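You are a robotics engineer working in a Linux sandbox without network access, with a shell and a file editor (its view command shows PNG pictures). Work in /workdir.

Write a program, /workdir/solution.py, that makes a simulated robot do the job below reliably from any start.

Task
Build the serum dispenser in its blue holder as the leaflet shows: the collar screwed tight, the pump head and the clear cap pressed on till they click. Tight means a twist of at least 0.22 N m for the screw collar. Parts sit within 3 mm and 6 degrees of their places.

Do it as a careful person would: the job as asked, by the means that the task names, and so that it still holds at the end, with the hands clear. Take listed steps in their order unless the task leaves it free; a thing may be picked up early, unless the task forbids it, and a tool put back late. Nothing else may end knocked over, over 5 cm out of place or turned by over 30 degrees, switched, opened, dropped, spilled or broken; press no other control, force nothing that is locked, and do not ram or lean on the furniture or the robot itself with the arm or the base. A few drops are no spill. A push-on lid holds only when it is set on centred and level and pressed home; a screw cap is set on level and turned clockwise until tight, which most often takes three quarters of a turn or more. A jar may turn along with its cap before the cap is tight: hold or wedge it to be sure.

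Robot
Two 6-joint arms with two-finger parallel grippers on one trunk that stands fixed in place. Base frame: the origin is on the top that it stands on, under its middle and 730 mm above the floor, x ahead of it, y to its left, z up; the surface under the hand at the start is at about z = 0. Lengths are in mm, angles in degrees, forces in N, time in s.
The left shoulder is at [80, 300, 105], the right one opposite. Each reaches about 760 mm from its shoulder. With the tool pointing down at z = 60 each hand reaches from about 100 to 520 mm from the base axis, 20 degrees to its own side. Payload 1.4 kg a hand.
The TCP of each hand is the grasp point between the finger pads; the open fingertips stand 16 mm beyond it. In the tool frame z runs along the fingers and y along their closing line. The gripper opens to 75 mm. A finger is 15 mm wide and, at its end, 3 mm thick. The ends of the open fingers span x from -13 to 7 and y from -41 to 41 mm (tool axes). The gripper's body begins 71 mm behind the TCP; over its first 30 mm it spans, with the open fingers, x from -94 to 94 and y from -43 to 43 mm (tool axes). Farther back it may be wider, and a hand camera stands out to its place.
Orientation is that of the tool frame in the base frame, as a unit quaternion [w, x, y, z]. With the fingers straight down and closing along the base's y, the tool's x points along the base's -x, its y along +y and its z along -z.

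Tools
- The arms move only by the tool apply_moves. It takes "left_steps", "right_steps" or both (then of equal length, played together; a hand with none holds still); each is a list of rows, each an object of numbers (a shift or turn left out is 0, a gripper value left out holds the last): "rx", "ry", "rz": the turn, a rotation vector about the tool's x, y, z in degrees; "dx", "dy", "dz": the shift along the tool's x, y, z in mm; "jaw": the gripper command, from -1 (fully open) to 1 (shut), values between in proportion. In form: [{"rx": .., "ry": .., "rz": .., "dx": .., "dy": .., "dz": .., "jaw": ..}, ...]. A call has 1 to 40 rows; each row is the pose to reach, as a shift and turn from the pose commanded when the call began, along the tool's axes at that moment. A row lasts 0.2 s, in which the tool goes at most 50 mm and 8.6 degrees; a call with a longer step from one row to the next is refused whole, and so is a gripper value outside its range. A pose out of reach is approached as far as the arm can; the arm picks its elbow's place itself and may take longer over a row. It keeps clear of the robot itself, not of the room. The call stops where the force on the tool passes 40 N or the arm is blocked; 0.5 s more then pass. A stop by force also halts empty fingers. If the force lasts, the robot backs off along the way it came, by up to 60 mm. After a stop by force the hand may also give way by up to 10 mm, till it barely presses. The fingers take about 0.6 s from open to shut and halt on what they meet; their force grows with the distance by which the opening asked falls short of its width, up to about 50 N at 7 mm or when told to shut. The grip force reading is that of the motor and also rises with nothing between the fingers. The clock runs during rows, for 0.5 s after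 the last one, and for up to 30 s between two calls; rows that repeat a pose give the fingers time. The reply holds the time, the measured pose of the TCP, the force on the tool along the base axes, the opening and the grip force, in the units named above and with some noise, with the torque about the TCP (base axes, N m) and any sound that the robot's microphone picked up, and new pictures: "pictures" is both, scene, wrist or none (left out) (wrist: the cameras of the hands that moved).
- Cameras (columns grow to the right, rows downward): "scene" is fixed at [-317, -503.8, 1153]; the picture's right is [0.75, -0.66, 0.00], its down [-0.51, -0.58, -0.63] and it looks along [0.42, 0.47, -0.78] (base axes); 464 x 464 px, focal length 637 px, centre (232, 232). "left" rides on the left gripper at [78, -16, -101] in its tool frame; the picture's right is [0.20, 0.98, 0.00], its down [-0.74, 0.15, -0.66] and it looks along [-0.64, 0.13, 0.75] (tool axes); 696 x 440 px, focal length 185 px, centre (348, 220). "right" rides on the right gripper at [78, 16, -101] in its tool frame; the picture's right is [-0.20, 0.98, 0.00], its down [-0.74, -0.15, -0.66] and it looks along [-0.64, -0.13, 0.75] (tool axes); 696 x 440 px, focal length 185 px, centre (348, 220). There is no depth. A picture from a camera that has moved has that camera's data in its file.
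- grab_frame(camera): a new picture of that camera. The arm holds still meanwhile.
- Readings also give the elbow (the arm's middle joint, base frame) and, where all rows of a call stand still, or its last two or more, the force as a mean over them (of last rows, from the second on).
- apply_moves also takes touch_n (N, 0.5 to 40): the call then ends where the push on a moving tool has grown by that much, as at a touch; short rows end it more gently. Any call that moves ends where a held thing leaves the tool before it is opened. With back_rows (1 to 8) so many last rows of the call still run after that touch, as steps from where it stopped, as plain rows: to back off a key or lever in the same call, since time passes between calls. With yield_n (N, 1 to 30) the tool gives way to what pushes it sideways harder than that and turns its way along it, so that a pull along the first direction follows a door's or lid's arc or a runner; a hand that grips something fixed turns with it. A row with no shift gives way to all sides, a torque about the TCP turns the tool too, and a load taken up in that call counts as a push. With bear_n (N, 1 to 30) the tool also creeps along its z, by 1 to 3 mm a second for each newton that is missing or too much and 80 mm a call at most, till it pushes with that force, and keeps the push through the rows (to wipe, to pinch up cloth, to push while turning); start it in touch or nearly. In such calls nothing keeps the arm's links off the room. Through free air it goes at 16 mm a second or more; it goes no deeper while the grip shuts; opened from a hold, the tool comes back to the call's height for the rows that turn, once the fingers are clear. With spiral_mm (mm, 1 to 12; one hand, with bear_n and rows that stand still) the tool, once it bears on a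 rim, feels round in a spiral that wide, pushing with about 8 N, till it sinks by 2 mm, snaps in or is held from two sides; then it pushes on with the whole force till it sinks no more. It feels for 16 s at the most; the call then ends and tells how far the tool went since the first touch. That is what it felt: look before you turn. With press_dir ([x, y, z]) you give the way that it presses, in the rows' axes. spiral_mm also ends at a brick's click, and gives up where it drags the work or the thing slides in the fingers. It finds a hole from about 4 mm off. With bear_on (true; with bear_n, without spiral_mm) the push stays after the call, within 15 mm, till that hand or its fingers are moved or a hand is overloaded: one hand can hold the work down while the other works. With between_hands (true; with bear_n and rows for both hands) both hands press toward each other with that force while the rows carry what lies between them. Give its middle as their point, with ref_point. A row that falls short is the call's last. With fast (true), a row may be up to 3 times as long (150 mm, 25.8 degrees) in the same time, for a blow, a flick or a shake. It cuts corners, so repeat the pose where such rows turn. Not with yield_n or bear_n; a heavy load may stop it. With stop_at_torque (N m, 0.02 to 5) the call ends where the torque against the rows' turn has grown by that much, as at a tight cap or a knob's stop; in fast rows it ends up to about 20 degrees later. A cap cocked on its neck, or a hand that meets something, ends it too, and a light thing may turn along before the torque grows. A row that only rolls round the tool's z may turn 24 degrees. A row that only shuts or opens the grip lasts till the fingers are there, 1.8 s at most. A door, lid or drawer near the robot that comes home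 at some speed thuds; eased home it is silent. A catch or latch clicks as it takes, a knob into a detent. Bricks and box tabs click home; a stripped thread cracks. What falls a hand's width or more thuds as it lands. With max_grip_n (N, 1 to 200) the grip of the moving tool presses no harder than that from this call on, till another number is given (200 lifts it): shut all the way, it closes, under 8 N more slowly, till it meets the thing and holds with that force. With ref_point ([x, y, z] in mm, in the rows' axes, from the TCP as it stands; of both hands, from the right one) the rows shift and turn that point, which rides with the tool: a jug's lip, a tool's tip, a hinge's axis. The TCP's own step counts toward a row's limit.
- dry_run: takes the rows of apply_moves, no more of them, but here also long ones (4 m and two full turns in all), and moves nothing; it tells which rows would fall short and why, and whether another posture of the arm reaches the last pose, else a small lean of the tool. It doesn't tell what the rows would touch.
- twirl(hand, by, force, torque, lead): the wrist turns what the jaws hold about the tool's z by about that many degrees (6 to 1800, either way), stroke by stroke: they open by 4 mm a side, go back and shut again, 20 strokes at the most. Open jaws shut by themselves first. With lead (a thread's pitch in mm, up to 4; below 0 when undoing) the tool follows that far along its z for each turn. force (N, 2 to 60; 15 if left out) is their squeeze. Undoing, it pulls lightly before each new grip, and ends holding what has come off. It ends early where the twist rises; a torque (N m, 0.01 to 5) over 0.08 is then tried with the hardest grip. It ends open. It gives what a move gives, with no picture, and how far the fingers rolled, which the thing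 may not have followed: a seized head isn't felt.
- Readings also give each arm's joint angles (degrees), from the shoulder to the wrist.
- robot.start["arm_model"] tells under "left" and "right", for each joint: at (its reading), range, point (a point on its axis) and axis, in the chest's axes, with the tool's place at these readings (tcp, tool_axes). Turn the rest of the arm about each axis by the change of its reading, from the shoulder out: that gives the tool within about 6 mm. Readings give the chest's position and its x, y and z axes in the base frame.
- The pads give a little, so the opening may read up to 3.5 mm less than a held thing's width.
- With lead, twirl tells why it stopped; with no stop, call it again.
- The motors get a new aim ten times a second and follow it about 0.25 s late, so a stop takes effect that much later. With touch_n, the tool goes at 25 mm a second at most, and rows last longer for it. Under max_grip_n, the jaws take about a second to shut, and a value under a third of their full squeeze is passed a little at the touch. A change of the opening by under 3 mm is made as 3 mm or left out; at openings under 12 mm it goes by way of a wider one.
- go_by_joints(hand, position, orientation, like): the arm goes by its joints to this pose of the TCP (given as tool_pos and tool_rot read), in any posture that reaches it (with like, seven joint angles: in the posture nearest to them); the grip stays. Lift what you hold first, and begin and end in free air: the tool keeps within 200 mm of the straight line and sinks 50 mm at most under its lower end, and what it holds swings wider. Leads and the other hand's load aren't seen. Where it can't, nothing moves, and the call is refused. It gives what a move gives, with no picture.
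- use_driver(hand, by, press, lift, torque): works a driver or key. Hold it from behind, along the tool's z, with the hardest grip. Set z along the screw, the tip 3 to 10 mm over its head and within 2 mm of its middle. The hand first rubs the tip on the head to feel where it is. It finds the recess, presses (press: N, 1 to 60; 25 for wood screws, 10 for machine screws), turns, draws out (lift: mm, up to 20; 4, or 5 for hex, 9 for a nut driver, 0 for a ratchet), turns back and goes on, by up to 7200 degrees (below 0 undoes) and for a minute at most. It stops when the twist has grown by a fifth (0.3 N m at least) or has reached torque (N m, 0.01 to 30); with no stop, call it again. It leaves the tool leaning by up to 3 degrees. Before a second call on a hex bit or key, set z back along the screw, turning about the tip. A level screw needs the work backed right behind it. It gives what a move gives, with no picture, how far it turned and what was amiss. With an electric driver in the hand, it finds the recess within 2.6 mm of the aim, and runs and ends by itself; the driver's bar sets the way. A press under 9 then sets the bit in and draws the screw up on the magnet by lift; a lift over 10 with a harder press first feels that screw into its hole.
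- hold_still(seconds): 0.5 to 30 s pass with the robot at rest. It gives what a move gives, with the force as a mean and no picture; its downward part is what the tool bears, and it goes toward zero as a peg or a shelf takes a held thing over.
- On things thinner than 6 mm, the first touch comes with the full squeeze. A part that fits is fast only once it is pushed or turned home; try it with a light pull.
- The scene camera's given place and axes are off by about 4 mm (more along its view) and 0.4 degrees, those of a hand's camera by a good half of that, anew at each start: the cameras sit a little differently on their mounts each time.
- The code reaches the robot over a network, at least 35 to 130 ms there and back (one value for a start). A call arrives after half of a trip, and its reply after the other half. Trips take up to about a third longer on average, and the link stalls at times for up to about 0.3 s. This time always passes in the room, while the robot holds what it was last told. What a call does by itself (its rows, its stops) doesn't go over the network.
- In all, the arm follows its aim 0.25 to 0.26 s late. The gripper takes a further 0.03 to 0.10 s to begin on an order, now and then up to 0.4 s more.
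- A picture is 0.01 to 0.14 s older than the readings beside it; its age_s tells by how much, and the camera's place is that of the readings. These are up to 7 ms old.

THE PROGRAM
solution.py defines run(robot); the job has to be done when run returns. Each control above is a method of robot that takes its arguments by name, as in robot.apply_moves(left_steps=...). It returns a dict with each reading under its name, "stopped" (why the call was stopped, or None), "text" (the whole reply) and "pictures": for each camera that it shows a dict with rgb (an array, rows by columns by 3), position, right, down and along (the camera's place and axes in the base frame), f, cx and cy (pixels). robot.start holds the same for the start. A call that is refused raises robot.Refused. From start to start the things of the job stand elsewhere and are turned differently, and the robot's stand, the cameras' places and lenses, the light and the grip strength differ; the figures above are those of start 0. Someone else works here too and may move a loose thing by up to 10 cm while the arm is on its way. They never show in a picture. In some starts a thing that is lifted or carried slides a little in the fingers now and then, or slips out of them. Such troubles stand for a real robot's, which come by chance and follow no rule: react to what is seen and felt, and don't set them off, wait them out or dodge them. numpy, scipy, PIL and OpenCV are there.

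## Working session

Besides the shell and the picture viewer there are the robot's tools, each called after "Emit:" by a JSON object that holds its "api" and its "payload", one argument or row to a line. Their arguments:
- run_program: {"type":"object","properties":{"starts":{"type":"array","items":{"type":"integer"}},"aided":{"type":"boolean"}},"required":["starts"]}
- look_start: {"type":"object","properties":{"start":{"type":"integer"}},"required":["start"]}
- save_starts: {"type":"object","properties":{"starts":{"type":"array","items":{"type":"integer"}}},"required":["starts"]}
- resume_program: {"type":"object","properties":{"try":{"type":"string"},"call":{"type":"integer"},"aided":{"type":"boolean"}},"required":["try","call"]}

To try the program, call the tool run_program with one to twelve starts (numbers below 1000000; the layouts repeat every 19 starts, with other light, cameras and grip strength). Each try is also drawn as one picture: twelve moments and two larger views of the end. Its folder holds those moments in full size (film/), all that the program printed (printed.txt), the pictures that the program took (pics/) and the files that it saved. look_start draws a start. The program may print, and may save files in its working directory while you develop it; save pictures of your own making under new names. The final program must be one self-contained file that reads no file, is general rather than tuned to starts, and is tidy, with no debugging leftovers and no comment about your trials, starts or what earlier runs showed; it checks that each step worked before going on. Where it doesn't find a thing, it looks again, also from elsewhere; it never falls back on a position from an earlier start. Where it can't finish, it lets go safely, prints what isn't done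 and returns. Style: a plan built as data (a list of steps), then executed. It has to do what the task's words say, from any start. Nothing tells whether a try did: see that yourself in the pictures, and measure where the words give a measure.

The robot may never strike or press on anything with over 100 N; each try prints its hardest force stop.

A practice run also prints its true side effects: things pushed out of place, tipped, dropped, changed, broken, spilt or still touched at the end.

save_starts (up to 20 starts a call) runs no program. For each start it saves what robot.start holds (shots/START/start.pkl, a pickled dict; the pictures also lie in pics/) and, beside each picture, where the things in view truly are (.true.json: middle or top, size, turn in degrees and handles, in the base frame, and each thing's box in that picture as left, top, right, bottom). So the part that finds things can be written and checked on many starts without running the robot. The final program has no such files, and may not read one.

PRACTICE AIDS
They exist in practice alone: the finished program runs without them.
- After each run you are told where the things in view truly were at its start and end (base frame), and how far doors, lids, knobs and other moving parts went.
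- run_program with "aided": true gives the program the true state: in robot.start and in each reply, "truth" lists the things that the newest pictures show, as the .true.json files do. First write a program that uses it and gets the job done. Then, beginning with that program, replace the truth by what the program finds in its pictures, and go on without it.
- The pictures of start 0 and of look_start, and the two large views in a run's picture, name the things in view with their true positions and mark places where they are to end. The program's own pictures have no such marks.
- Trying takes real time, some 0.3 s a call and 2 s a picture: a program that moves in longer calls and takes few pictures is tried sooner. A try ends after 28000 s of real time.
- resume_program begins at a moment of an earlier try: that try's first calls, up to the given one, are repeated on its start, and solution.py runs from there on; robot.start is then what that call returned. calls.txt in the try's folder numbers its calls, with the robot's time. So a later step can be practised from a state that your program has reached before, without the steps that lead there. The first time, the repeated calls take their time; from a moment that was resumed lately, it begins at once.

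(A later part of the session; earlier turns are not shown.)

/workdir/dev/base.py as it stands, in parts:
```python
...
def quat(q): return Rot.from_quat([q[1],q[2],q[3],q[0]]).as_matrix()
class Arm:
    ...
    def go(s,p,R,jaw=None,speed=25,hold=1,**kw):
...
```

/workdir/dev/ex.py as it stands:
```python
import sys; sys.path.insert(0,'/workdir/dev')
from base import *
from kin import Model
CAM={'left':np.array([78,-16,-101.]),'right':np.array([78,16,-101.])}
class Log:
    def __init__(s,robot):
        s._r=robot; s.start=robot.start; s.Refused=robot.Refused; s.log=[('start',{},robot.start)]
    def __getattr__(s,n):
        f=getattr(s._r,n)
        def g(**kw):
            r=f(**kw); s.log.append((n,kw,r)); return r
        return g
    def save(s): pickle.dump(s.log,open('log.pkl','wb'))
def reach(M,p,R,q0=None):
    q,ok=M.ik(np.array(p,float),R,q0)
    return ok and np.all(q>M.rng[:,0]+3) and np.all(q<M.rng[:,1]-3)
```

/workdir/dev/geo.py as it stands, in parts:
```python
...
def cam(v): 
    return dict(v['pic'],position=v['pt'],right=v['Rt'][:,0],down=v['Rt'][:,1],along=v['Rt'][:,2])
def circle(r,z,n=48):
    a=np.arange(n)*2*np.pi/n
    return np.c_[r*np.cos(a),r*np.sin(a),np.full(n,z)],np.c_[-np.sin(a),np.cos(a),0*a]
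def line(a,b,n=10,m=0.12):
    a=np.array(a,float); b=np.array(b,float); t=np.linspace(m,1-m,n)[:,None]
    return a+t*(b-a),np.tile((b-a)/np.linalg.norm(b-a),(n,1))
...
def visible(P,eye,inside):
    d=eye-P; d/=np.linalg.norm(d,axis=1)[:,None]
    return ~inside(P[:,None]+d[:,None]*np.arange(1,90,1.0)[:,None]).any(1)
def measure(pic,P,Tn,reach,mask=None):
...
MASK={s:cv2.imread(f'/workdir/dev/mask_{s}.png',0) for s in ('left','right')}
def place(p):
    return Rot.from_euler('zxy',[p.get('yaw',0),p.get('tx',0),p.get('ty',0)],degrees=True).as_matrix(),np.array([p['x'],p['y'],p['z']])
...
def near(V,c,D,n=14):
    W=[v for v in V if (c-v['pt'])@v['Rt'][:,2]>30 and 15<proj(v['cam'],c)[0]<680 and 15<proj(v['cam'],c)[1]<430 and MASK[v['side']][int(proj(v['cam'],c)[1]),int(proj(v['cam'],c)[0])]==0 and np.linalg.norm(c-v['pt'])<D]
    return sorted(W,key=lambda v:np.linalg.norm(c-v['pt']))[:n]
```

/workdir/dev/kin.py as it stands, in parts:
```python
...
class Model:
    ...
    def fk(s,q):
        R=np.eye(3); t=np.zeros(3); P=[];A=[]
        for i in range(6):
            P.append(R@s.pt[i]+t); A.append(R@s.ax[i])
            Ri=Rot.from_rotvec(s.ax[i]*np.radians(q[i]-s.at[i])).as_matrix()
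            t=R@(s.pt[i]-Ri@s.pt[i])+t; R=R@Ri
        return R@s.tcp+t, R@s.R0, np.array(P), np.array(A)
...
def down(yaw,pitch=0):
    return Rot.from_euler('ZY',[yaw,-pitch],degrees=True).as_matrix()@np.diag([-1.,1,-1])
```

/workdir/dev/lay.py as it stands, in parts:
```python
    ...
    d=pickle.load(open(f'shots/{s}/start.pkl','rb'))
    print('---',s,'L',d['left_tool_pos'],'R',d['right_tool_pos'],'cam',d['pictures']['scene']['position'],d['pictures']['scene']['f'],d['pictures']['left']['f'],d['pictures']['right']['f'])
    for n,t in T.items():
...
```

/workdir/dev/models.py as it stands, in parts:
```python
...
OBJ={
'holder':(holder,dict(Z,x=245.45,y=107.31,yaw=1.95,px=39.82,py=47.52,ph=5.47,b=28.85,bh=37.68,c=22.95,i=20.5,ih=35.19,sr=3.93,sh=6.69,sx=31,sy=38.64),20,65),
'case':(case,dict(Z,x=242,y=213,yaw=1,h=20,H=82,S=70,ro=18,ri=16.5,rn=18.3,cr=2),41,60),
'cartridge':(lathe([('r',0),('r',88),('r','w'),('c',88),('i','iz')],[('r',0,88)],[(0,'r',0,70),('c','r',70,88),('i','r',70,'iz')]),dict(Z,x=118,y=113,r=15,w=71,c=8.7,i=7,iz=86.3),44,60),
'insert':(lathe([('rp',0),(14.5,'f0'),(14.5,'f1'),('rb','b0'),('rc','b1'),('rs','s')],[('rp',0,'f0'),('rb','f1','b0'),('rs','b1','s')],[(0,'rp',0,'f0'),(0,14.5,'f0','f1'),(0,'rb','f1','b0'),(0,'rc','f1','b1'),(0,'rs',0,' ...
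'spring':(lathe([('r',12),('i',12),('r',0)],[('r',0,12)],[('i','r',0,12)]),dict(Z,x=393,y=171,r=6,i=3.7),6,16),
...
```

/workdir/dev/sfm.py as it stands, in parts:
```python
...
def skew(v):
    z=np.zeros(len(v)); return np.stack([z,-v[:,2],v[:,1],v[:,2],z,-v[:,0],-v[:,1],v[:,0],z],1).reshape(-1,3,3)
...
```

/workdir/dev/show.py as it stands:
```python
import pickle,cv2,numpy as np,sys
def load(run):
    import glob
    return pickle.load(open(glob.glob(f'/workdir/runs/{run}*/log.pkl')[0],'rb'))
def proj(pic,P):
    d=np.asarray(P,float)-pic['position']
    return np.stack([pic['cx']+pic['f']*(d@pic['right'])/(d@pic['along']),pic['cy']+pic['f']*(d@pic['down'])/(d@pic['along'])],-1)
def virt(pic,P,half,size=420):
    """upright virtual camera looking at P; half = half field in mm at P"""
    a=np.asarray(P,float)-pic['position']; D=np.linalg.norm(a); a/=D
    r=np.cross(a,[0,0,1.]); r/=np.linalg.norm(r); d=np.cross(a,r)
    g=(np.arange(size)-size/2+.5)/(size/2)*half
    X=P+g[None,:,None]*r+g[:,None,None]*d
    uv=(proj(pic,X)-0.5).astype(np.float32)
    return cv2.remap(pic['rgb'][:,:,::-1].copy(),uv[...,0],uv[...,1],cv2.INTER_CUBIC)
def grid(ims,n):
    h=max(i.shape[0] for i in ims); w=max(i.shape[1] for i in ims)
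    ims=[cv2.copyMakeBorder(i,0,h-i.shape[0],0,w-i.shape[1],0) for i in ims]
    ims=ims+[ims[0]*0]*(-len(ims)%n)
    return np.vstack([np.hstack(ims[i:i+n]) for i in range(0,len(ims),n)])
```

View /workdir/dev/v.png

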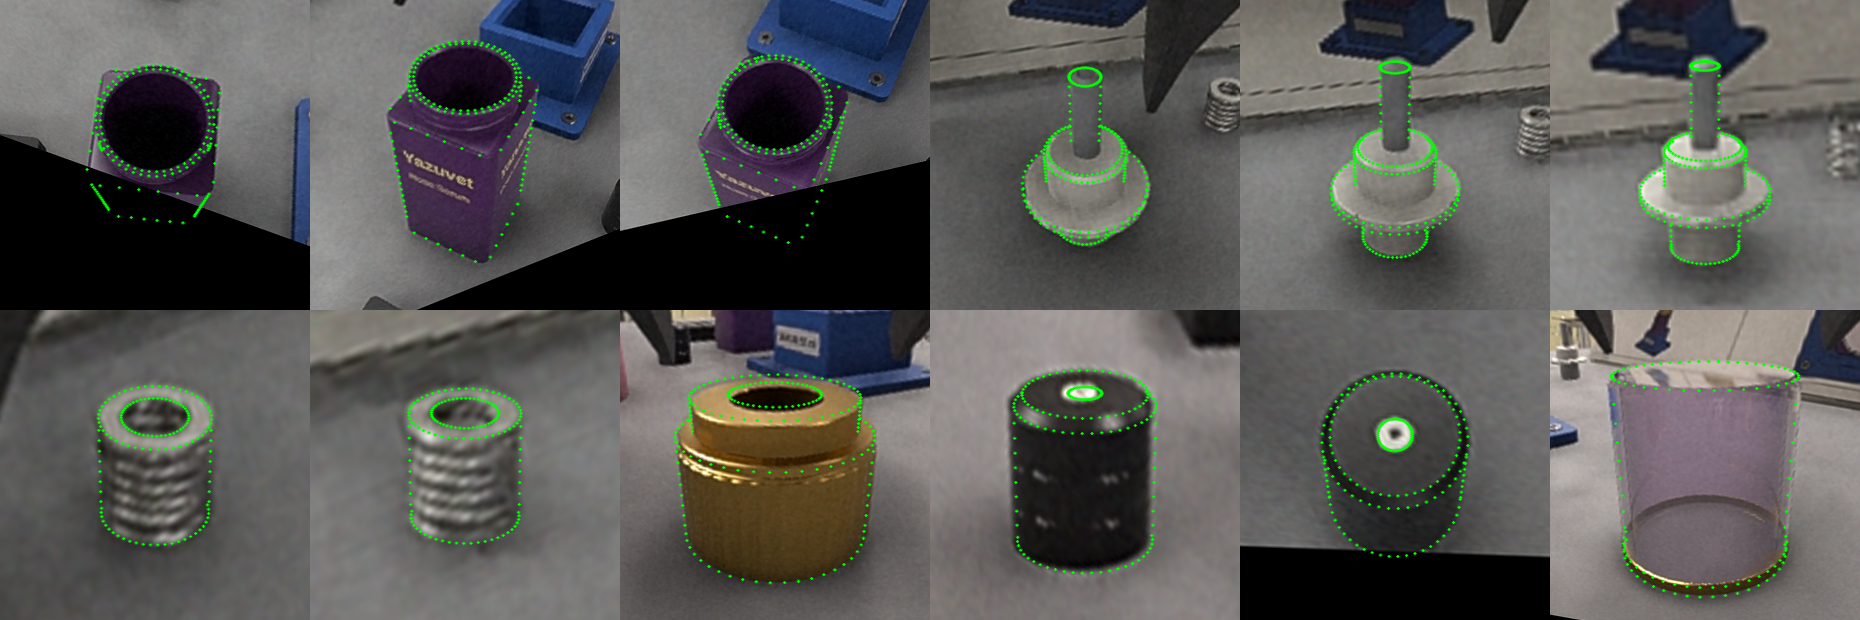

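```bash
cd /workdir/dev; cat > g4.py <<'E'
from models import *
V,X,T=pickle.load(open('sfm_geo3.pkl','rb')); O=pickle.load(open('obj2.pkl','rb'))
O['spring'].update(x=393,y=171); O['insert'].update(f0=14.5,f1=16.5,b0=25.8,b1=27,s=45.3)
for n in O: O[n]['z']=0
O['case'].update(H=82,S=71.5); O['holder'].update(ph=6,bh=38.5,ih=36,sh=7.5)
free=[(n,k) for n in O for k in O[n] if k not in('z','tx','ty') and (k!='yaw' or n in('case','holder'))]
ci=np.array([a for t in T for a,_ in t]); pi=np.array([k for k,t in enumerate(T) for _ in t]); D0=np.array([V[a]['d'][x] for t in T for a,x in t])
R=np.array([v['Rt'] for v in V]); C=np.array([v['pt'] for v in V]); n=len(V); m=len(T); sd=np.array([v['side']=='right' for v in V])*1
first=np.array([np.where(pi==k)[0][0] for k in range(m)])
Oo=C[ci[first]].copy(); U=X-Oo; rho=1/np.linalg.norm(U,axis=1); U*=rho[:,None]
K=np.zeros((2,4))
def und(xy,k): return (xy+k[...,1:3]/185)*(1+k[...,:1]/100+k[...,3:4]/100*(xy**2).sum(-1,keepdims=True))
def rays(k):
    d=np.c_[und(D0[:,:2]/D0[:,2:],k[sd[ci]]),np.ones(len(D0))]; return d/np.linalg.norm(d,axis=1)[:,None]
NP=6*n+8+len(free); INTR=int(sys.argv[1])
for it in range(12):
    D=rays(K); B1=np.cross(D,[0,1,0.]); B1/=np.linalg.norm(B1,axis=1)[:,None]; B=np.stack([B1,np.cross(D,B1)],1)
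    E1=np.cross(U,[0.1,0.2,0.97]); E1/=np.linalg.norm(E1,axis=1)[:,None]; E=np.stack([E1,np.cross(U,E1)],2)
    Xr=U[pi]+rho[pi,None]*(Oo[pi]-C[ci]); N=np.linalg.norm(Xr,axis=1)
    A=np.einsum('nij,nkj->nik',B,R[ci])*(185/N)[:,None,None]
    r=np.einsum('nij,nj->ni',A,Xr); A=A-r[:,:,None]*(Xr/N[:,None]**2)[:,None,:]
    e=np.linalg.norm(r,axis=1); w=1/(1+(e/0.25)**2)/0.2**2
    Jk=np.stack([-185*np.einsum('nij,nj->ni',B,rays(K+np.eye(4)[j]*.01)-D)/.01 for j in range(4)],2)
    Jc=np.concatenate([A@skew(Xr),-A*rho[pi,None,None],Jk],2); Jp=np.concatenate([A@E[pi],(A@(Oo[pi]-C[ci])[:,:,None])*1e-3],2)
    rows=np.arange(2*len(ci)).reshape(-1,2,1); sw=np.sqrt(w)[:,None,None]
    cols=np.c_[ci[:,None]*6+np.arange(6),6*n+4*sd[ci][:,None]+np.arange(4)][:,None]
    JC=sp.csr_matrix(((Jc*sw).ravel(),(np.broadcast_to(rows,Jc.shape).ravel(),np.broadcast_to(cols,Jc.shape).ravel())),shape=(2*len(ci),NP))
    JP=sp.csr_matrix(((Jp*sw).ravel(),(np.broadcast_to(rows,Jp.shape).ravel(),np.broadcast_to(pi[:,None,None]*3+np.arange(3),Jp.shape).ravel())),shape=(2*len(ci),3*m))
    rr=(r*sw[:,0]).ravel()
    Hp=np.zeros((m,3,3)); np.add.at(Hp,pi,np.einsum('nij,nik->njk',Jp*sw,Jp*sw)); Hp+=np.diag([1,1,0.05])
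    Hi=sp.block_diag(list(np.linalg.inv(Hp)),format='csr'); W=(JC.T@JP)
    S=(JC.T@JC-W@Hi@W.T).toarray(); g=JC.T@rr-W@(Hi@(JP.T@rr)); ee=[]
    for i,v in enumerate(V):
        v['Rt']=R[i]; v['pt']=C[i]; fl=v['cam'].get('fl'); v['cam']=pic=cam(v)
        for name,p in O.items():
            if name=='case' and v['run']=='007' and v['k']>9: continue
            if not near([v],np.array([p['x'],p['y'],OBJ[name][2]]),320 if name in('holder','cartridge') else 230): continue
            def pts(p):
                Rr,c=place(p); eye=Rr.T@(pic['position']-c); Ed,inside=OBJ[name][0](p,eye)
                P=np.vstack([x[0] for x in Ed]); return P@Rr.T+c,np.vstack([x[1] for x in Ed])@Rr.T,P,eye,inside
            P,Tn,Pl,eye,inside=pts(p); q,nn,ok,b=measure(pic,P,Tn,1.5 if it<3 else 1.0,MASK[v['side']]); ok&=visible(Pl,eye,inside)
            if ok.sum()<10: continue
            cq=lambda k:und((q-[348,220])/pic['f'],k)*pic['f']+[348,220]
            f=lambda pic,P,k:((proj(pic,P)-cq(k))*nn).sum(1)[ok]
            r0=f(pic,P,K[sd[i]]); J=np.zeros((len(r0),NP)); ee.append(r0)
            for j in range(6):
                d=np.eye(6)[j]*1e-4; J[:,6*i+j]=(f(cam(dict(v,Rt=Rot.from_rotvec(d[:3]).as_matrix()@R[i],pt=C[i]+d[3:])),P,K[sd[i]])-r0)/1e-4
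            for j in range(4): J[:,6*n+4*sd[i]+j]=(f(pic,P,K[sd[i]]+np.eye(4)[j]*.01)-r0)/.01
            for j,(nm,k) in enumerate(free):
                if nm==name: J[:,6*n+8+j]=(f(pic,pts(dict(p,**{k:p[k]+1e-3}))[0],K[sd[i]])-r0)/1e-3
            ww=np.minimum(1,b[ok]/40)**2/(1+(r0/0.3)**2)/0.35**2; nz=np.abs(J).sum(0)>0; Jz=J[:,nz]
            S[np.ix_(nz,nz)]+=Jz.T@(Jz*ww[:,None]); g[nz]+=Jz.T@(ww*r0)
    S+=np.diag(np.r_[np.tile([100]*3+[.01]*3,n),[1e-2 if INTR else 1e9]*8,[1]*len(free)])
    for j,(nm,k) in enumerate(free):
        if k in 'xy':
            t0=dict(x=250,y=100)[k] if nm=='holder' else OBJ[nm][1][k]; S[6*n+8+j,6*n+8+j]+=1/.15**2; g[6*n+8+j]+=(O[nm][k]-t0)/.15**2
    dx=-np.linalg.solve(S,g); dp=-(Hi@(JP.T@rr+W.T@dx)).reshape(m,3); dc=dx[:6*n].reshape(n,6)
    R=Rot.from_rotvec(dc[:,:3]).as_matrix()@R; C=C+dc[:,3:]; K=K+dx[6*n:6*n+8].reshape(2,4)
    for j,(nm,k) in enumerate(free): O[nm][k]+=dx[6*n+8+j]
    U=U+np.einsum('nij,nj->ni',E,dp[:,:2]); U/=np.linalg.norm(U,axis=1)[:,None]; rho=np.clip(rho+dp[:,2]*1e-3,0,1/30)
    if it%4==3 or it==0: print(it,np.median(e).round(4),np.median(np.abs(np.concatenate(ee))).round(4),K.ravel().round(3))
for i,v in enumerate(V): v['Rt']=R[i]; v['pt']=C[i]; v['cam']=cam(v)
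for nm,p in O.items(): print(nm,{k:round(float(v),2) for k,v in p.items() if (nm,k) in free})
pickle.dump(O,open('obj3.pkl','wb')); pickle.dump((V,Oo+U/np.maximum(rho,1e-5)[:,None],T),open(f'sfm_geo4_{INTR}.pkl','wb'))
E
time python3 g4.py 1; python3 g4.py 0
```

```text
0 0.0979 0.3761 [-0.01  0.   -0.05 -0.   -0.03 -0.05 -0.02  0.01]
3 0.0959 0.191 [-0.02  0.02 -0.08 -0.   -0.04 -0.08 -0.06  0.01]
7 0.0959 0.1724 [-0.03  0.03 -0.11  0.   -0.04 -0.07 -0.06  0.  ]
11 0.0958 0.1695 [-0.03  0.03 -0.12  0.   -0.03 -0.06 -0.03  0.01]
holder {'yaw': 0.03, 'x': 250.17, 'y': 99.87, 'px': 40.03, 'py': 48.06, 'ph': 5.52, 'b': 28.97, 'bh': 37.79, 'c': 23.04, 'i': 20.53, 'ih': 35.26, 'sr': 3.95, 'sh': 6.84, 'sx': 31.11, 'sy': 39.1}
case {'yaw': 1.07, 'x': 242.27, 'y': 213.42, 'h': 19.87, 'H': 82.09, 'S': 71.77, 'ro': 17.61, 'ri': 16.25, 'rn': 18.18, 'cr': 3.82}
cartridge {'x': 117.69, 'y': 113.32, 'r': 15.08, 'w': 72.23, 'c': 8.13, 'i': 8.15, 'iz': 87.14}
insert {'x': 361.29, 'y': 221.94, 'rp': 7.57, 'f0': 13.53, 'f1': 15.55, 'rb': 9.03, 'b0': 24.91, 'rc': 8.06, 'b1': 26.02, 'rs': 2.98, 's': 44.51}
spring {'x': 392.82, 'y': 171.31, 'r': 5.91, 'i': 3.47}
collar {'x': 143.5, 'y': -23.32, 'r': 20.8, 's': 23.68, 'rt': 17.49, 'i': 9.49}
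head {'x': 174.73, 'y': 183.97, 'r': 10.9, 's': 23.27, 'rt': 9.49, 'd': 2.62, 'dz': 24.97}
cap {'x': 277.52, 'y': -43.52, 'r': 20.22, 'g': 2.36, 'rt': 19.08}
0 0.0979 0.3761 [ 0.  0. -0. -0. -0. -0. -0.  0.]
3 0.0956 0.1921 [-0.  0. -0. -0. -0. -0. -0.  0.]
7 0.0956 0.1731 [-0.  0. -0. -0. -0. -0. -0.  0.]
11 0.0955 0.1705 [-0.  0. -0.  0. -0. -0. -0.  0.]
holder {'yaw': 0.04, 'x': 250.17, 'y': 99.87, 'px': 40.03, 'py': 48.06, 'ph': 5.52, 'b': 28.97, 'bh': 37.8, 'c': 23.04, 'i': 20.53, 'ih': 35.27, 'sr': 3.95, 'sh': 6.87, 'sx': 31.11, 'sy': 39.11}
case {'yaw': 1.06, 'x': 242.27, 'y': 213.43, 'h': 19.87, 'H': 82.1, 'S': 71.76, 'ro': 17.6, 'ri': 16.25, 'rn': 18.18, 'cr': 3.82}
cartridge {'x': 117.7, 'y': 113.32, 'r': 15.07, 'w': 72.21, 'c': 8.13, 'i': 8.15, 'iz': 87.11}
insert {'x': 361.28, 'y': 221.95, 'rp': 7.56, 'f0': 13.55, 'f1': 15.58, 'rb': 9.03, 'b0': 24.93, 'rc': 8.05, 'b1': 26.04, 'rs': 2.97, 's': 44.54}
spring {'x': 392.85, 'y': 171.3, 'r': 5.91, 'i': 3.47}
collar {'x': 143.51, 'y': -23.33, 'r': 20.8, 's': 23.7, 'rt': 17.48, 'i': 9.48}
head {'x': 174.72, 'y': 183.98, 'r': 10.9, 's': 23.27, 'rt': 9.49, 'd': 2.62, 'dz': 24.96}
cap {'x': 277.51, 'y': -43.53, 'r': 20.21, 'g': 2.36, 'rt': 19.1}
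real	0m15.855s
user	0m15.689s
sys	0m0.340s
```

```bash
cd /workdir/dev; cat > fitk2.py <<'E'
from sfm import *
from kin import Model
from scipy.optimize import least_squares
V,X,T=pickle.load(open('sfm_geo4_0.pkl','rb')); Ls={r:load(r) for r in ('005','007')}; st=Ls['005'][0][2]
M={s:Model(st['arm_model'][s],np.array(st['chest position'])) for s in ('left','right')}
Q=lambda r,s:np.array(r[s+'_joint angles'])[[0,1,3,4,5,6]]
V=[v for v in V if v['n']>60 and v['k']>0]
for v in V:
    s=v['side']; v['q']=Q(v['r'],s); p,R,P,A=M[s].fk(v['q']); v['P']=P; v['A']=A
    link=Q(st,s); b=0.15
    for n,kw,r in Ls[v['run']][1:v['k']+1]: link=np.clip(link,Q(r,s)-b,Q(r,s)+b)
    v['sg']=(v['q']-link)/b
    pts=np.array([(P[1]+P[2])/2,(P[2]+P[3])/2,P[4],p-90*R[:,2]]); m=np.array([1.3,1.0,0.8,0.9]); first=[1,2,3,5]
    v['g']=np.array([sum(A[j]@np.cross(pts[i]-P[j],[0,0,-9.81*m[i]])/1000 for i in range(4) if first[i]>=j) for j in range(6)])
def pred(W,dq,mount,base):
    R0=np.array([v['R'] for v in W]); R=R0@Rot.from_rotvec(mount[:3],degrees=True).as_matrix(); p=np.array([v['p'] for v in W])+R0@mount[3:]
    A=np.array([v['A'] for v in W]); P=np.array([v['P'] for v in W])
    for j in range(5,-1,-1):
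        Rj=Rot.from_rotvec(A[:,j]*dq[:,j:j+1],degrees=True).as_matrix(); R=Rj@R; p=P[:,j]+np.einsum('nij,nj->ni',Rj,p-P[:,j])
    G=Rot.from_rotvec(base[:3],degrees=True).as_matrix()
    return G@R,(p-P[:,0])@G.T+P[:,0]+base[3:]
def fit(side,terms,bs):
    W=[v for v in V if v['side']==side]; F=np.array([[t(v)*np.ones(6) for t in terms] for v in W]); Rt=np.array([v['Rt'] for v in W]); pt=np.array([v['pt'] for v in W])
    sig=np.r_[[.3]*3,[3]*3,bs,[3]*6*len(terms)]
    def res(x):
        R,p=pred(W,(F*x[12:].reshape(-1,6)).sum(1),x[:6],x[6:12])
        return np.r_[np.c_[Rot.from_matrix(Rt@R.transpose(0,2,1)).as_rotvec(degrees=True)*4,pt-p].ravel(),0.2*x/sig]
    r=least_squares(res,np.zeros(len(sig)),loss='soft_l1',f_scale=0.5)
    e=r.fun[:6*len(W)].reshape(-1,6)/[4,4,4,1,1,1]
    print(side,'rms',np.sqrt((e**2).mean(0)).round(3)); print(r.x.reshape(-1,6)); return W,e
one=lambda v:1
if __name__=='__main__':
  for s in ('left','right'):
    fit(s,[one,lambda v:v['g'],lambda v:v['sg']],[1e-4]*6)
    fit(s,[one,lambda v:v['g'],lambda v:v['sg']],[3,3,1e-4,10,10,10])
    fit(s,[one,lambda v:v['g'],lambda v:v['sg'],lambda v:np.radians(v['q']-[0,0,90,45,90,0])],[3,3,1e-4,10,10,10])
E
python3 fitk2.py
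```

```text
left rms [0.49 0.21 0.11 1.5  3.44 0.86]
[[ 0.31  0.38 -0.08  1.92  1.1   5.19]
 [ 0.   -0.    0.    0.   -0.   -0.  ]
 [-0.24  0.67 -5.93  1.85  0.78  0.28]
 [-0.   -0.01  0.94 -0.67  1.62 -1.08]
 [-0.14  0.06  0.08  0.    0.11 -0.08]]
left rms [0.05 0.06 0.08 0.27 0.23 0.26]
[[ 0.12  0.21  0.04  1.3  -0.38  1.61]
 [-0.17 -1.07 -0.   10.49 -0.19 -2.24]
 [ 0.07  0.45 -0.43  2.01  0.59  0.89]
 [ 0.    0.05  0.1   0.22  0.92 -0.41]
 [-0.14  0.    0.02  0.   -0.03 -0.03]]
left rms [0.04 0.05 0.07 0.25 0.23 0.21]
[[-0.03  0.2   0.03  1.25 -0.75  2.23]
 [-0.16 -1.07 -0.   10.68 -0.23 -1.68]
 [ 0.04  0.67 -0.22  2.01  0.57  0.88]
 [-0.    0.01  0.06  0.34  0.45  0.06]
 [-0.14 -0.01 -0.   -0.01 -0.02 -0.02]
 [ 0.08  0.39  0.18  0.19 -0.42  0.04]]
right rms [0.14 0.19 0.13 0.74 2.02 0.85]
[[-0.18  0.06 -0.06 -0.4  -0.53 -8.09]
 [-0.   -0.    0.   -0.   -0.   -0.  ]
 [ 0.2  -1.27  3.24 -2.09 -0.93  0.19]
 [ 0.    0.11 -0.52  0.92  0.54  1.41]
 [-0.08 -0.01 -0.03  0.04 -0.04  0.02]]
right rms [0.04 0.05 0.07 0.29 0.27 0.23]
[[ 0.15 -0.23 -0.06 -3.24  2.03 -4.86]
 [-0.09 -0.45 -0.   -8.81 -2.18  1.53]
 [-0.4  -0.01 -0.66 -2.39 -1.68 -0.34]
 [ 0.    0.04  0.11  0.13  0.87 -0.38]
 [-0.12  0.02  0.03  0.01 -0.05 -0.01]]
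right rms [0.04 0.04 0.07 0.28 0.15 0.17]
[[ 0.02 -0.21 -0.07 -3.47  1.62 -4.09]
 [-0.13 -0.44 -0.   -8.92 -2.1   2.04]
 [-0.57  0.18 -0.85 -2.24 -1.72 -0.33]
 [ 0.    0.    0.13  0.11  0.57  0.13]
 [-0.13 -0.   -0.01 -0.01 -0.04 -0.01]
 [ 0.18  0.47  0.23  0.08 -0.25  0.09]]
```

```bash
cd /workdir/dev; cat > hs.py <<'E'
from show import *
from base import quat
ims=[]
for s,side in [(7,'left'),(15,'left'),(13,'left'),(4,'left'),(11,'left'),(8,'left'),(14,'right'),(9,'right')]:
    d=pickle.load(open(f'../shots/{s}/start.pkl','rb')); p=np.array(d[side+'_tool_pos']); R=quat(d[side+'_tool_rot']); pic=d['pictures']['scene']
    C=p-80*R[:,2]; im=virt(pic,C,130,400)
    a=C-pic['position']; D=np.linalg.norm(a); a/=D; r=np.cross(a,[0,0,1.]); r/=np.linalg.norm(r); dd=np.cross(a,r)
    def pr(X):
        Q=p+R@np.array(X,float)-pic['position']; return tuple(int(v) for v in np.array([Q@r,Q@dd])/(Q@a)*D/130*200+200)
    c=[(94,43,-71),(-94,43,-71),(-94,-43,-71),(94,-43,-71)]
    for i in range(4): cv2.line(im,pr(c[i]),pr(c[i-1]),(0,255,0),1)
    cv2.circle(im,pr((78,-16 if side=='left' else 16,-101)),3,(0,0,255),-1); cv2.circle(im,pr((0,0,0)),3,(255,0,255),-1)
    ims.append(im)
cv2.imwrite('v.png',grid(ims,4))
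E
python3 hs.py
```

```text
(no output)
```

View /workdir/dev/v.png

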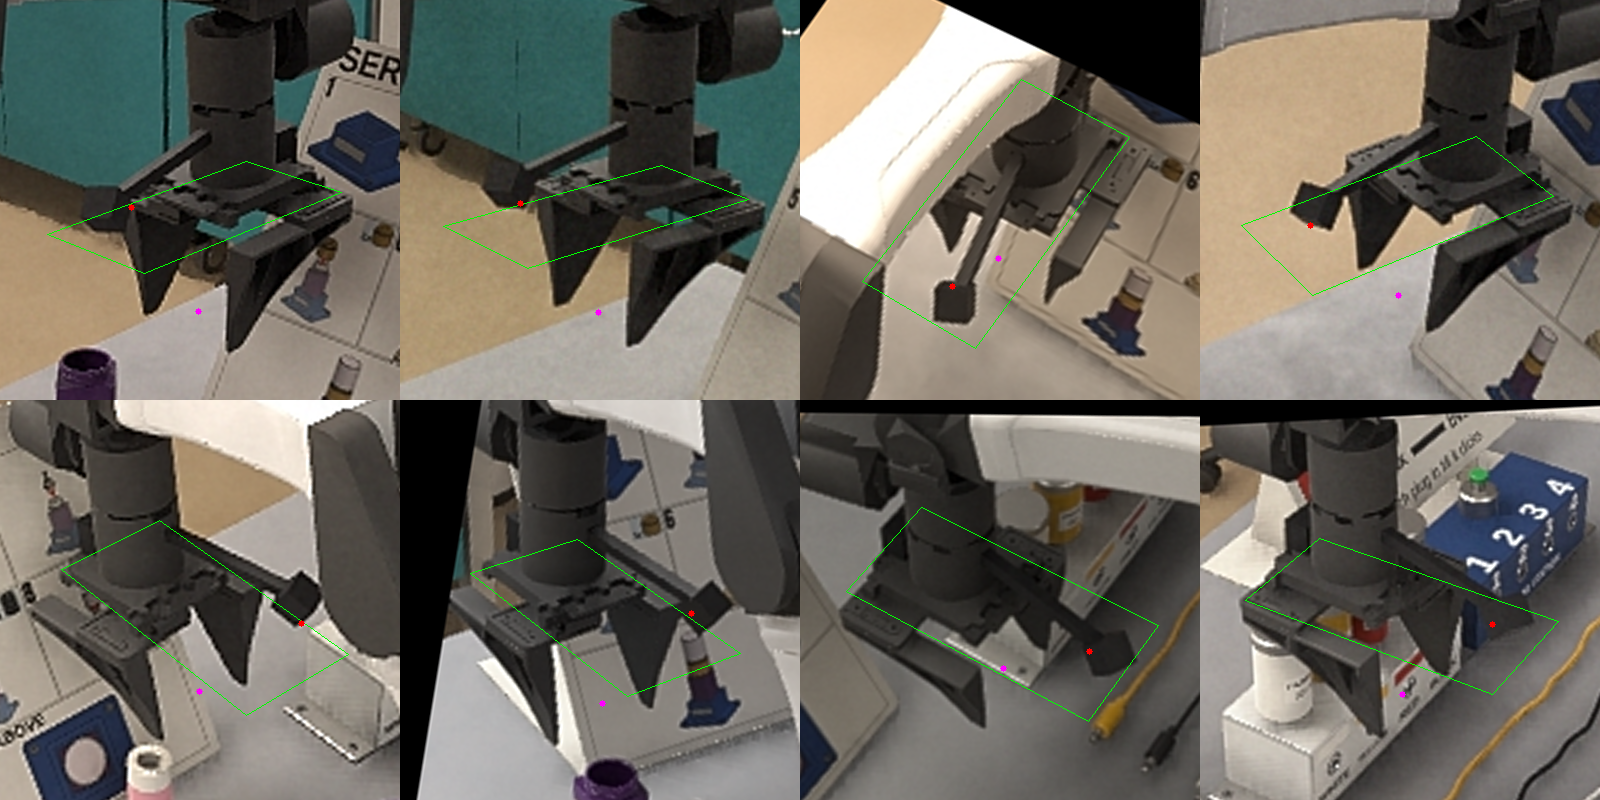

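```bash
cd /workdir; cat > solution.py <<'E'
import sys; sys.path.insert(0,'/workdir/dev')
from ex import *
def run(robot):
    robot=Log(robot)
    A={s:Arm(robot,s) for s in ('left','right')}
    L,Rr=A['left'],A['right']
    try:
        L.go([300,280,150],down(0,0))
        for j in (-1,-0.5,0,0.5,0.8,1):
            L.go([300,280,150],down(0,0),jaw=j,hold=6,pictures='wrist')
        L.go([260,140,130],down(-40,0),jaw=-1)
        Rr.go([300,-200,200],down(30,30))
        for camp,yaw,pitch in (([190,-110,250],72,48),([190,-110,170],72,58)):
            R=down(yaw,pitch)
            Rr.go(np.array(camp)+[0,-15,0]-R@CAM['right'],R)
            seq=[-140,-120,-100,-80,-60,-40,-20,0,20,40,60]
            for y in (seq if camp[2]>200 else seq[::-1]):
                L.go([260,160,130],down(y,0),hold=2)
                r=robot.grab_frame(camera='right')
        print({k:v for k,v in r.items() if k!='pictures'})
    finally:
        robot.save()
E
```

```text
(no output)
```

Emit:
{"api": "run_program", "payload": {
  "starts": [0],
  "aided": true
}}

```text
start 0: the program ran to its end; ended at 67 s after 55 calls; force stops 0; side effects: none; picture: runs/008_start0/film.png
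truly, at the start (base frame, mm): square outer case middle [242.0, 213.0, 41.0], turned -89.0 degrees; serum cartridge middle [118.0, 113.0, 44.0], turned 7.0 degrees; pump insert middle [361.0, 222.0, 23.0], turned 62.0 degrees; return spring middle [393.0, 171.0, 6.0], turned -150.0 degrees; screw collar middle [144.0, -23.0, 15.0], turned -16.0 degrees; pump head middle [175.0, 184.0, 13.0], turned 78.0 degrees; clear cap middle [277.0, -43.0, 21.0], turned 34.0 degrees; yellow hose plug middle [289.0, -185.0, 7.0], turned 180.0 degrees; black hose plug middle [243.0, -185.0, 7.0], turned 180.0 degrees; white hose plug middle [197.0, -185.0, 7.0], turned 180.0 degrees; pump stand middle [230.0, 290.0, 7.0], turned -90.0 degrees; red hose plug middle [151.0, -185.0, 7.0], turned 180.0 degrees; serum dispenser leaflet middle [523.0, 107.0, 133.0], turned -89.0 degrees; hose chart middle [547.0, -550.0, 114.0], turned -90.0 degrees
truly, at the end (base frame, mm): square outer case middle [242.0, 213.0, 41.0], turned -89.0 degrees; serum cartridge middle [118.0, 113.0, 44.0], turned 7.0 degrees; pump insert middle [361.0, 222.0, 23.0], turned 62.0 degrees; return spring middle [393.0, 171.0, 6.0], turned -150.0 degrees; screw collar middle [144.0, -23.0, 15.0], turned -16.0 degrees; pump head middle [175.0, 184.0, 13.0], turned 78.0 degrees; clear cap middle [277.0, -43.0, 21.0], turned 34.0 degrees; pump stand middle [230.0, 290.0, 7.0], turned -90.0 degrees; serum dispenser leaflet middle [523.0, 107.0, 133.0], turned -89.0 degrees; white hose plug middle [197.0, -185.0, 7.0], turned 180.0 degrees; red hose plug middle [151.0, -185.0, 7.0], turned 180.0 degrees
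o [260 160 130] -> [260.  160.5 130. ] [ 0.23 -0.04 -0.08] None [0.3, 0.1, -0.8] [32.5, 3.1, 0.0, 100.2, 76.6, 89.8, 12.7]
left go [260 160 130] -> [260.8 159.8 129.8] [-0.33 -0.24 -0.01] None [-0.7, 0.6, -0.6] [35.8, 4.0, 0.0, 99.5, 77.0, 90.1, -4.2]
left go [260 160 130] -> [260.6 158.2 130.2] [-0.1   0.06  0.26] None [0.3, -0.2, -0.3] [39.0, 3.1, 0.0, 100.3, 76.7, 90.1, -21.2]
left go [260 160 130] -> [260.  160.4 130.3] [-0.01  0.16 -0.23] None [1.0, -0.1, 0.8] [41.4, 1.0, 0.0, 102.4, 76.6, 90.1, -38.4]
left go [260 160 130] -> [260.8 160.  130. ] [-0.16  0.01  0.07] None [0.2, 0.1, 0.8] [43.5, -1.3, 0.0, 104.8, 76.5, 90.1, -56.6]
left go [260 160 130] -> [259.4 160.2 129.5] [ 0.36  0.07 -0.  ] None [0.5, -0.4, 0.3] [45.0, -4.7, 0.0, 108.0, 76.5, 89.8, -75.0]
left go [260 160 130] -> [260.7 159.2 130.8] [ 0.25 -0.03  0.01] None [0.5, -0.2, 0.6] [45.2, -7.5, 0.0, 110.2, 77.2, 89.8, -94.7]
{'stopped': None, 'text': 'taken', 'taken': '', 'truth': [{'name': 'square outer case', 'centre': [242.0, 213.0, 41.0], 'size': [40.0, 40.0, 82.0], 'yaw': -89.0, 'tilt': 0, 'foot_top_z': [0.0, 82.0]}, {'name': 'serum cartridge', 'centre': [118.0, 113.0, 44.0], 'size': [30.0, 30.0, 88.0], 'yaw': 7.0, 'tilt': 0, 'foot_top_z': [0.0, 88.0]}, {'name': 'pump insert', 'centre': [361.0, 222.0, 23.0], 'size': [29.0, 29.0, 46.0], 'yaw': 62.0, 'tilt': 0, 'foot_top_z': [0.0, 46.0]}, {'name': 'return spring', 'centre': [393.0, 171.0, 6.0], 'size': [12.0, 12.0, 12.0], 'yaw': -150.0, 'tilt': 0, 'foot_top_z': [0.0, 12.0]}, {'name': 'screw collar', 'centre': [144.0, -23.0, 15.0], 'size': [42.0, 42.0, 31.0], 'yaw': -16.0, 'tilt': 0, 'foot_top_z': [0.0, 31.0]}, {'name': 'pump head', 'centre': [175.0, 184.0, 13.0], 'size': [22.0, 22.0, 25.0], 'yaw': 78.0, 'tilt': 0, 'foot_top_z': [0.0, 25.0]}, {'name':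 'clear cap', 'centre': [277.0, -43.0, 21.0], 'size': [40.0, 40.0, 42.0], 'yaw': 34.0, 'tilt': 0, 'foot_top_z': [0.0, 42.0]}, {'name': 'pump stand', 'centre': [230.0, 290.0, 7.0], 'size': [44.0, 44.0, 14.0], 'yaw': -90.0, 'tilt': 0, 'foot_top_z': [0.0, 14.0]}, {'name': 'serum dispenser leaflet', 'centre': [523.0, 107.0, 133.0], 'size': [420.0, 193.0, 265.0], 'yaw': -89.0, 'tilt': 0, 'foot_top_z': [0.0, 265.0]}, {'name': 'white hose plug', 'centre': [197.0, -185.0, 7.0], 'size': [15.0, 15.0, 45.0], 'yaw': 180.0, 'tilt': 90, 'foot_top_z': [-1.0, 16.0]}, {'name': 'red hose plug', 'centre': [151.0, -185.0, 7.0], 'size': [15.0, 15.0, 45.0], 'yaw': 180.0, 'tilt': 90, 'foot_top_z': [-1.0, 16.0]}]}
```

```bash
cd /workdir/dev; cat > carve.py <<'E'
from fitk2 import *
from base import quat
import io,contextlib
PAR={'left':np.array([[0.12,0.21,0.04,1.3,-0.38,1.61],[-0.17,-1.07,0,10.49,-0.19,-2.24],[0.07,0.45,-0.43,2.01,0.59,0.89],[0,0.05,0.1,0.22,0.92,-0.41]]),
'right':np.array([[0.15,-0.23,-0.06,-3.24,2.03,-4.86],[-0.09,-0.45,0,-8.81,-2.18,1.53],[-0.4,-0.01,-0.66,-2.39,-1.68,-0.34],[0,0.04,0.11,0.13,0.87,-0.38]])}
def true(s,r,R0,p0,mount):
    p,R,P,A=M[s].fk(Q(r,s)); pts=np.array([(P[1]+P[2])/2,(P[2]+P[3])/2,P[4],p-90*R[:,2]]); m=np.array([1.3,1.0,0.8,0.9]); first=[1,2,3,5]
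    g=np.array([sum(A[j]@np.cross(pts[i]-P[j],[0,0,-9.81*m[i]])/1000 for i in range(4) if first[i]>=j) for j in range(6)])
    x=PAR[s]; R,p=pred([dict(R=R0,p=p0,A=A,P=P)],(x[2]+x[3]*g)[None],x[0]*mount,x[1]); return R[0],p[0]
def tcam(s,r,pic):
    R,p=true(s,r,np.c_[pic['right'],pic['down'],pic['along']],pic['position'],1)
    return dict(pic,position=p,right=R[:,0],down=R[:,1],along=R[:,2])
if __name__=='__main__':
  L=load('008'); g=np.mgrid[-110:110:1.5,-110:110:1.5,-130:24:1.5].transpose(1,2,3,0); cnt=np.zeros(g.shape[:3],int); ims=[]
  for k,(n,kw,r) in enumerate(L):
    if n!='grab_frame': continue
    q=L[k-1][2]; pic=tcam('right',q,r['pictures']['right']); R,p=true('left',q,quat(q['left_tool_rot']),np.array(q['left_tool_pos']),0)
    uv=proj(pic,p+g@R.T); im=cv2.GaussianBlur(pic['rgb'].max(2),(0,0),0.5)
    val=cv2.remap(im,(uv[...,0]-.5).reshape(len(g),-1).astype(np.float32),(uv[...,1]-.5).reshape(len(g),-1).astype(np.float32),cv2.INTER_LINEAR).reshape(cnt.shape)
    cnt+=val>100
    ims.append(virt(pic,p-50*R[:,2],120,250))
  occ=cnt<=2; np.save('occ.npy',occ)
  sl=[]
  for z in (14,8,0,-10,-20,-30,-40,-50,-60,-70,-80,-90,-100,-120):
    o=occ[:,:,int((z+130)/1.5)]; im=cv2.cvtColor(cv2.resize((o*200).astype(np.uint8),(250,250),interpolation=0),8)
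    for t in range(-100,101,20):
        a=int((t+110)/220*250); c=(0,0,255) if t==0 else (0,90,0); cv2.line(im,(a,0),(a,250),c); cv2.line(im,(0,a),(250,a),c)
    cv2.putText(im,str(z),(3,18),0,.6,(0,255,255),2); sl.append(im)
  cv2.imwrite('v.png',grid(ims[0:22:3][:7]+sl,7))
E
python3 carve.py
```

```text
(no output)
```

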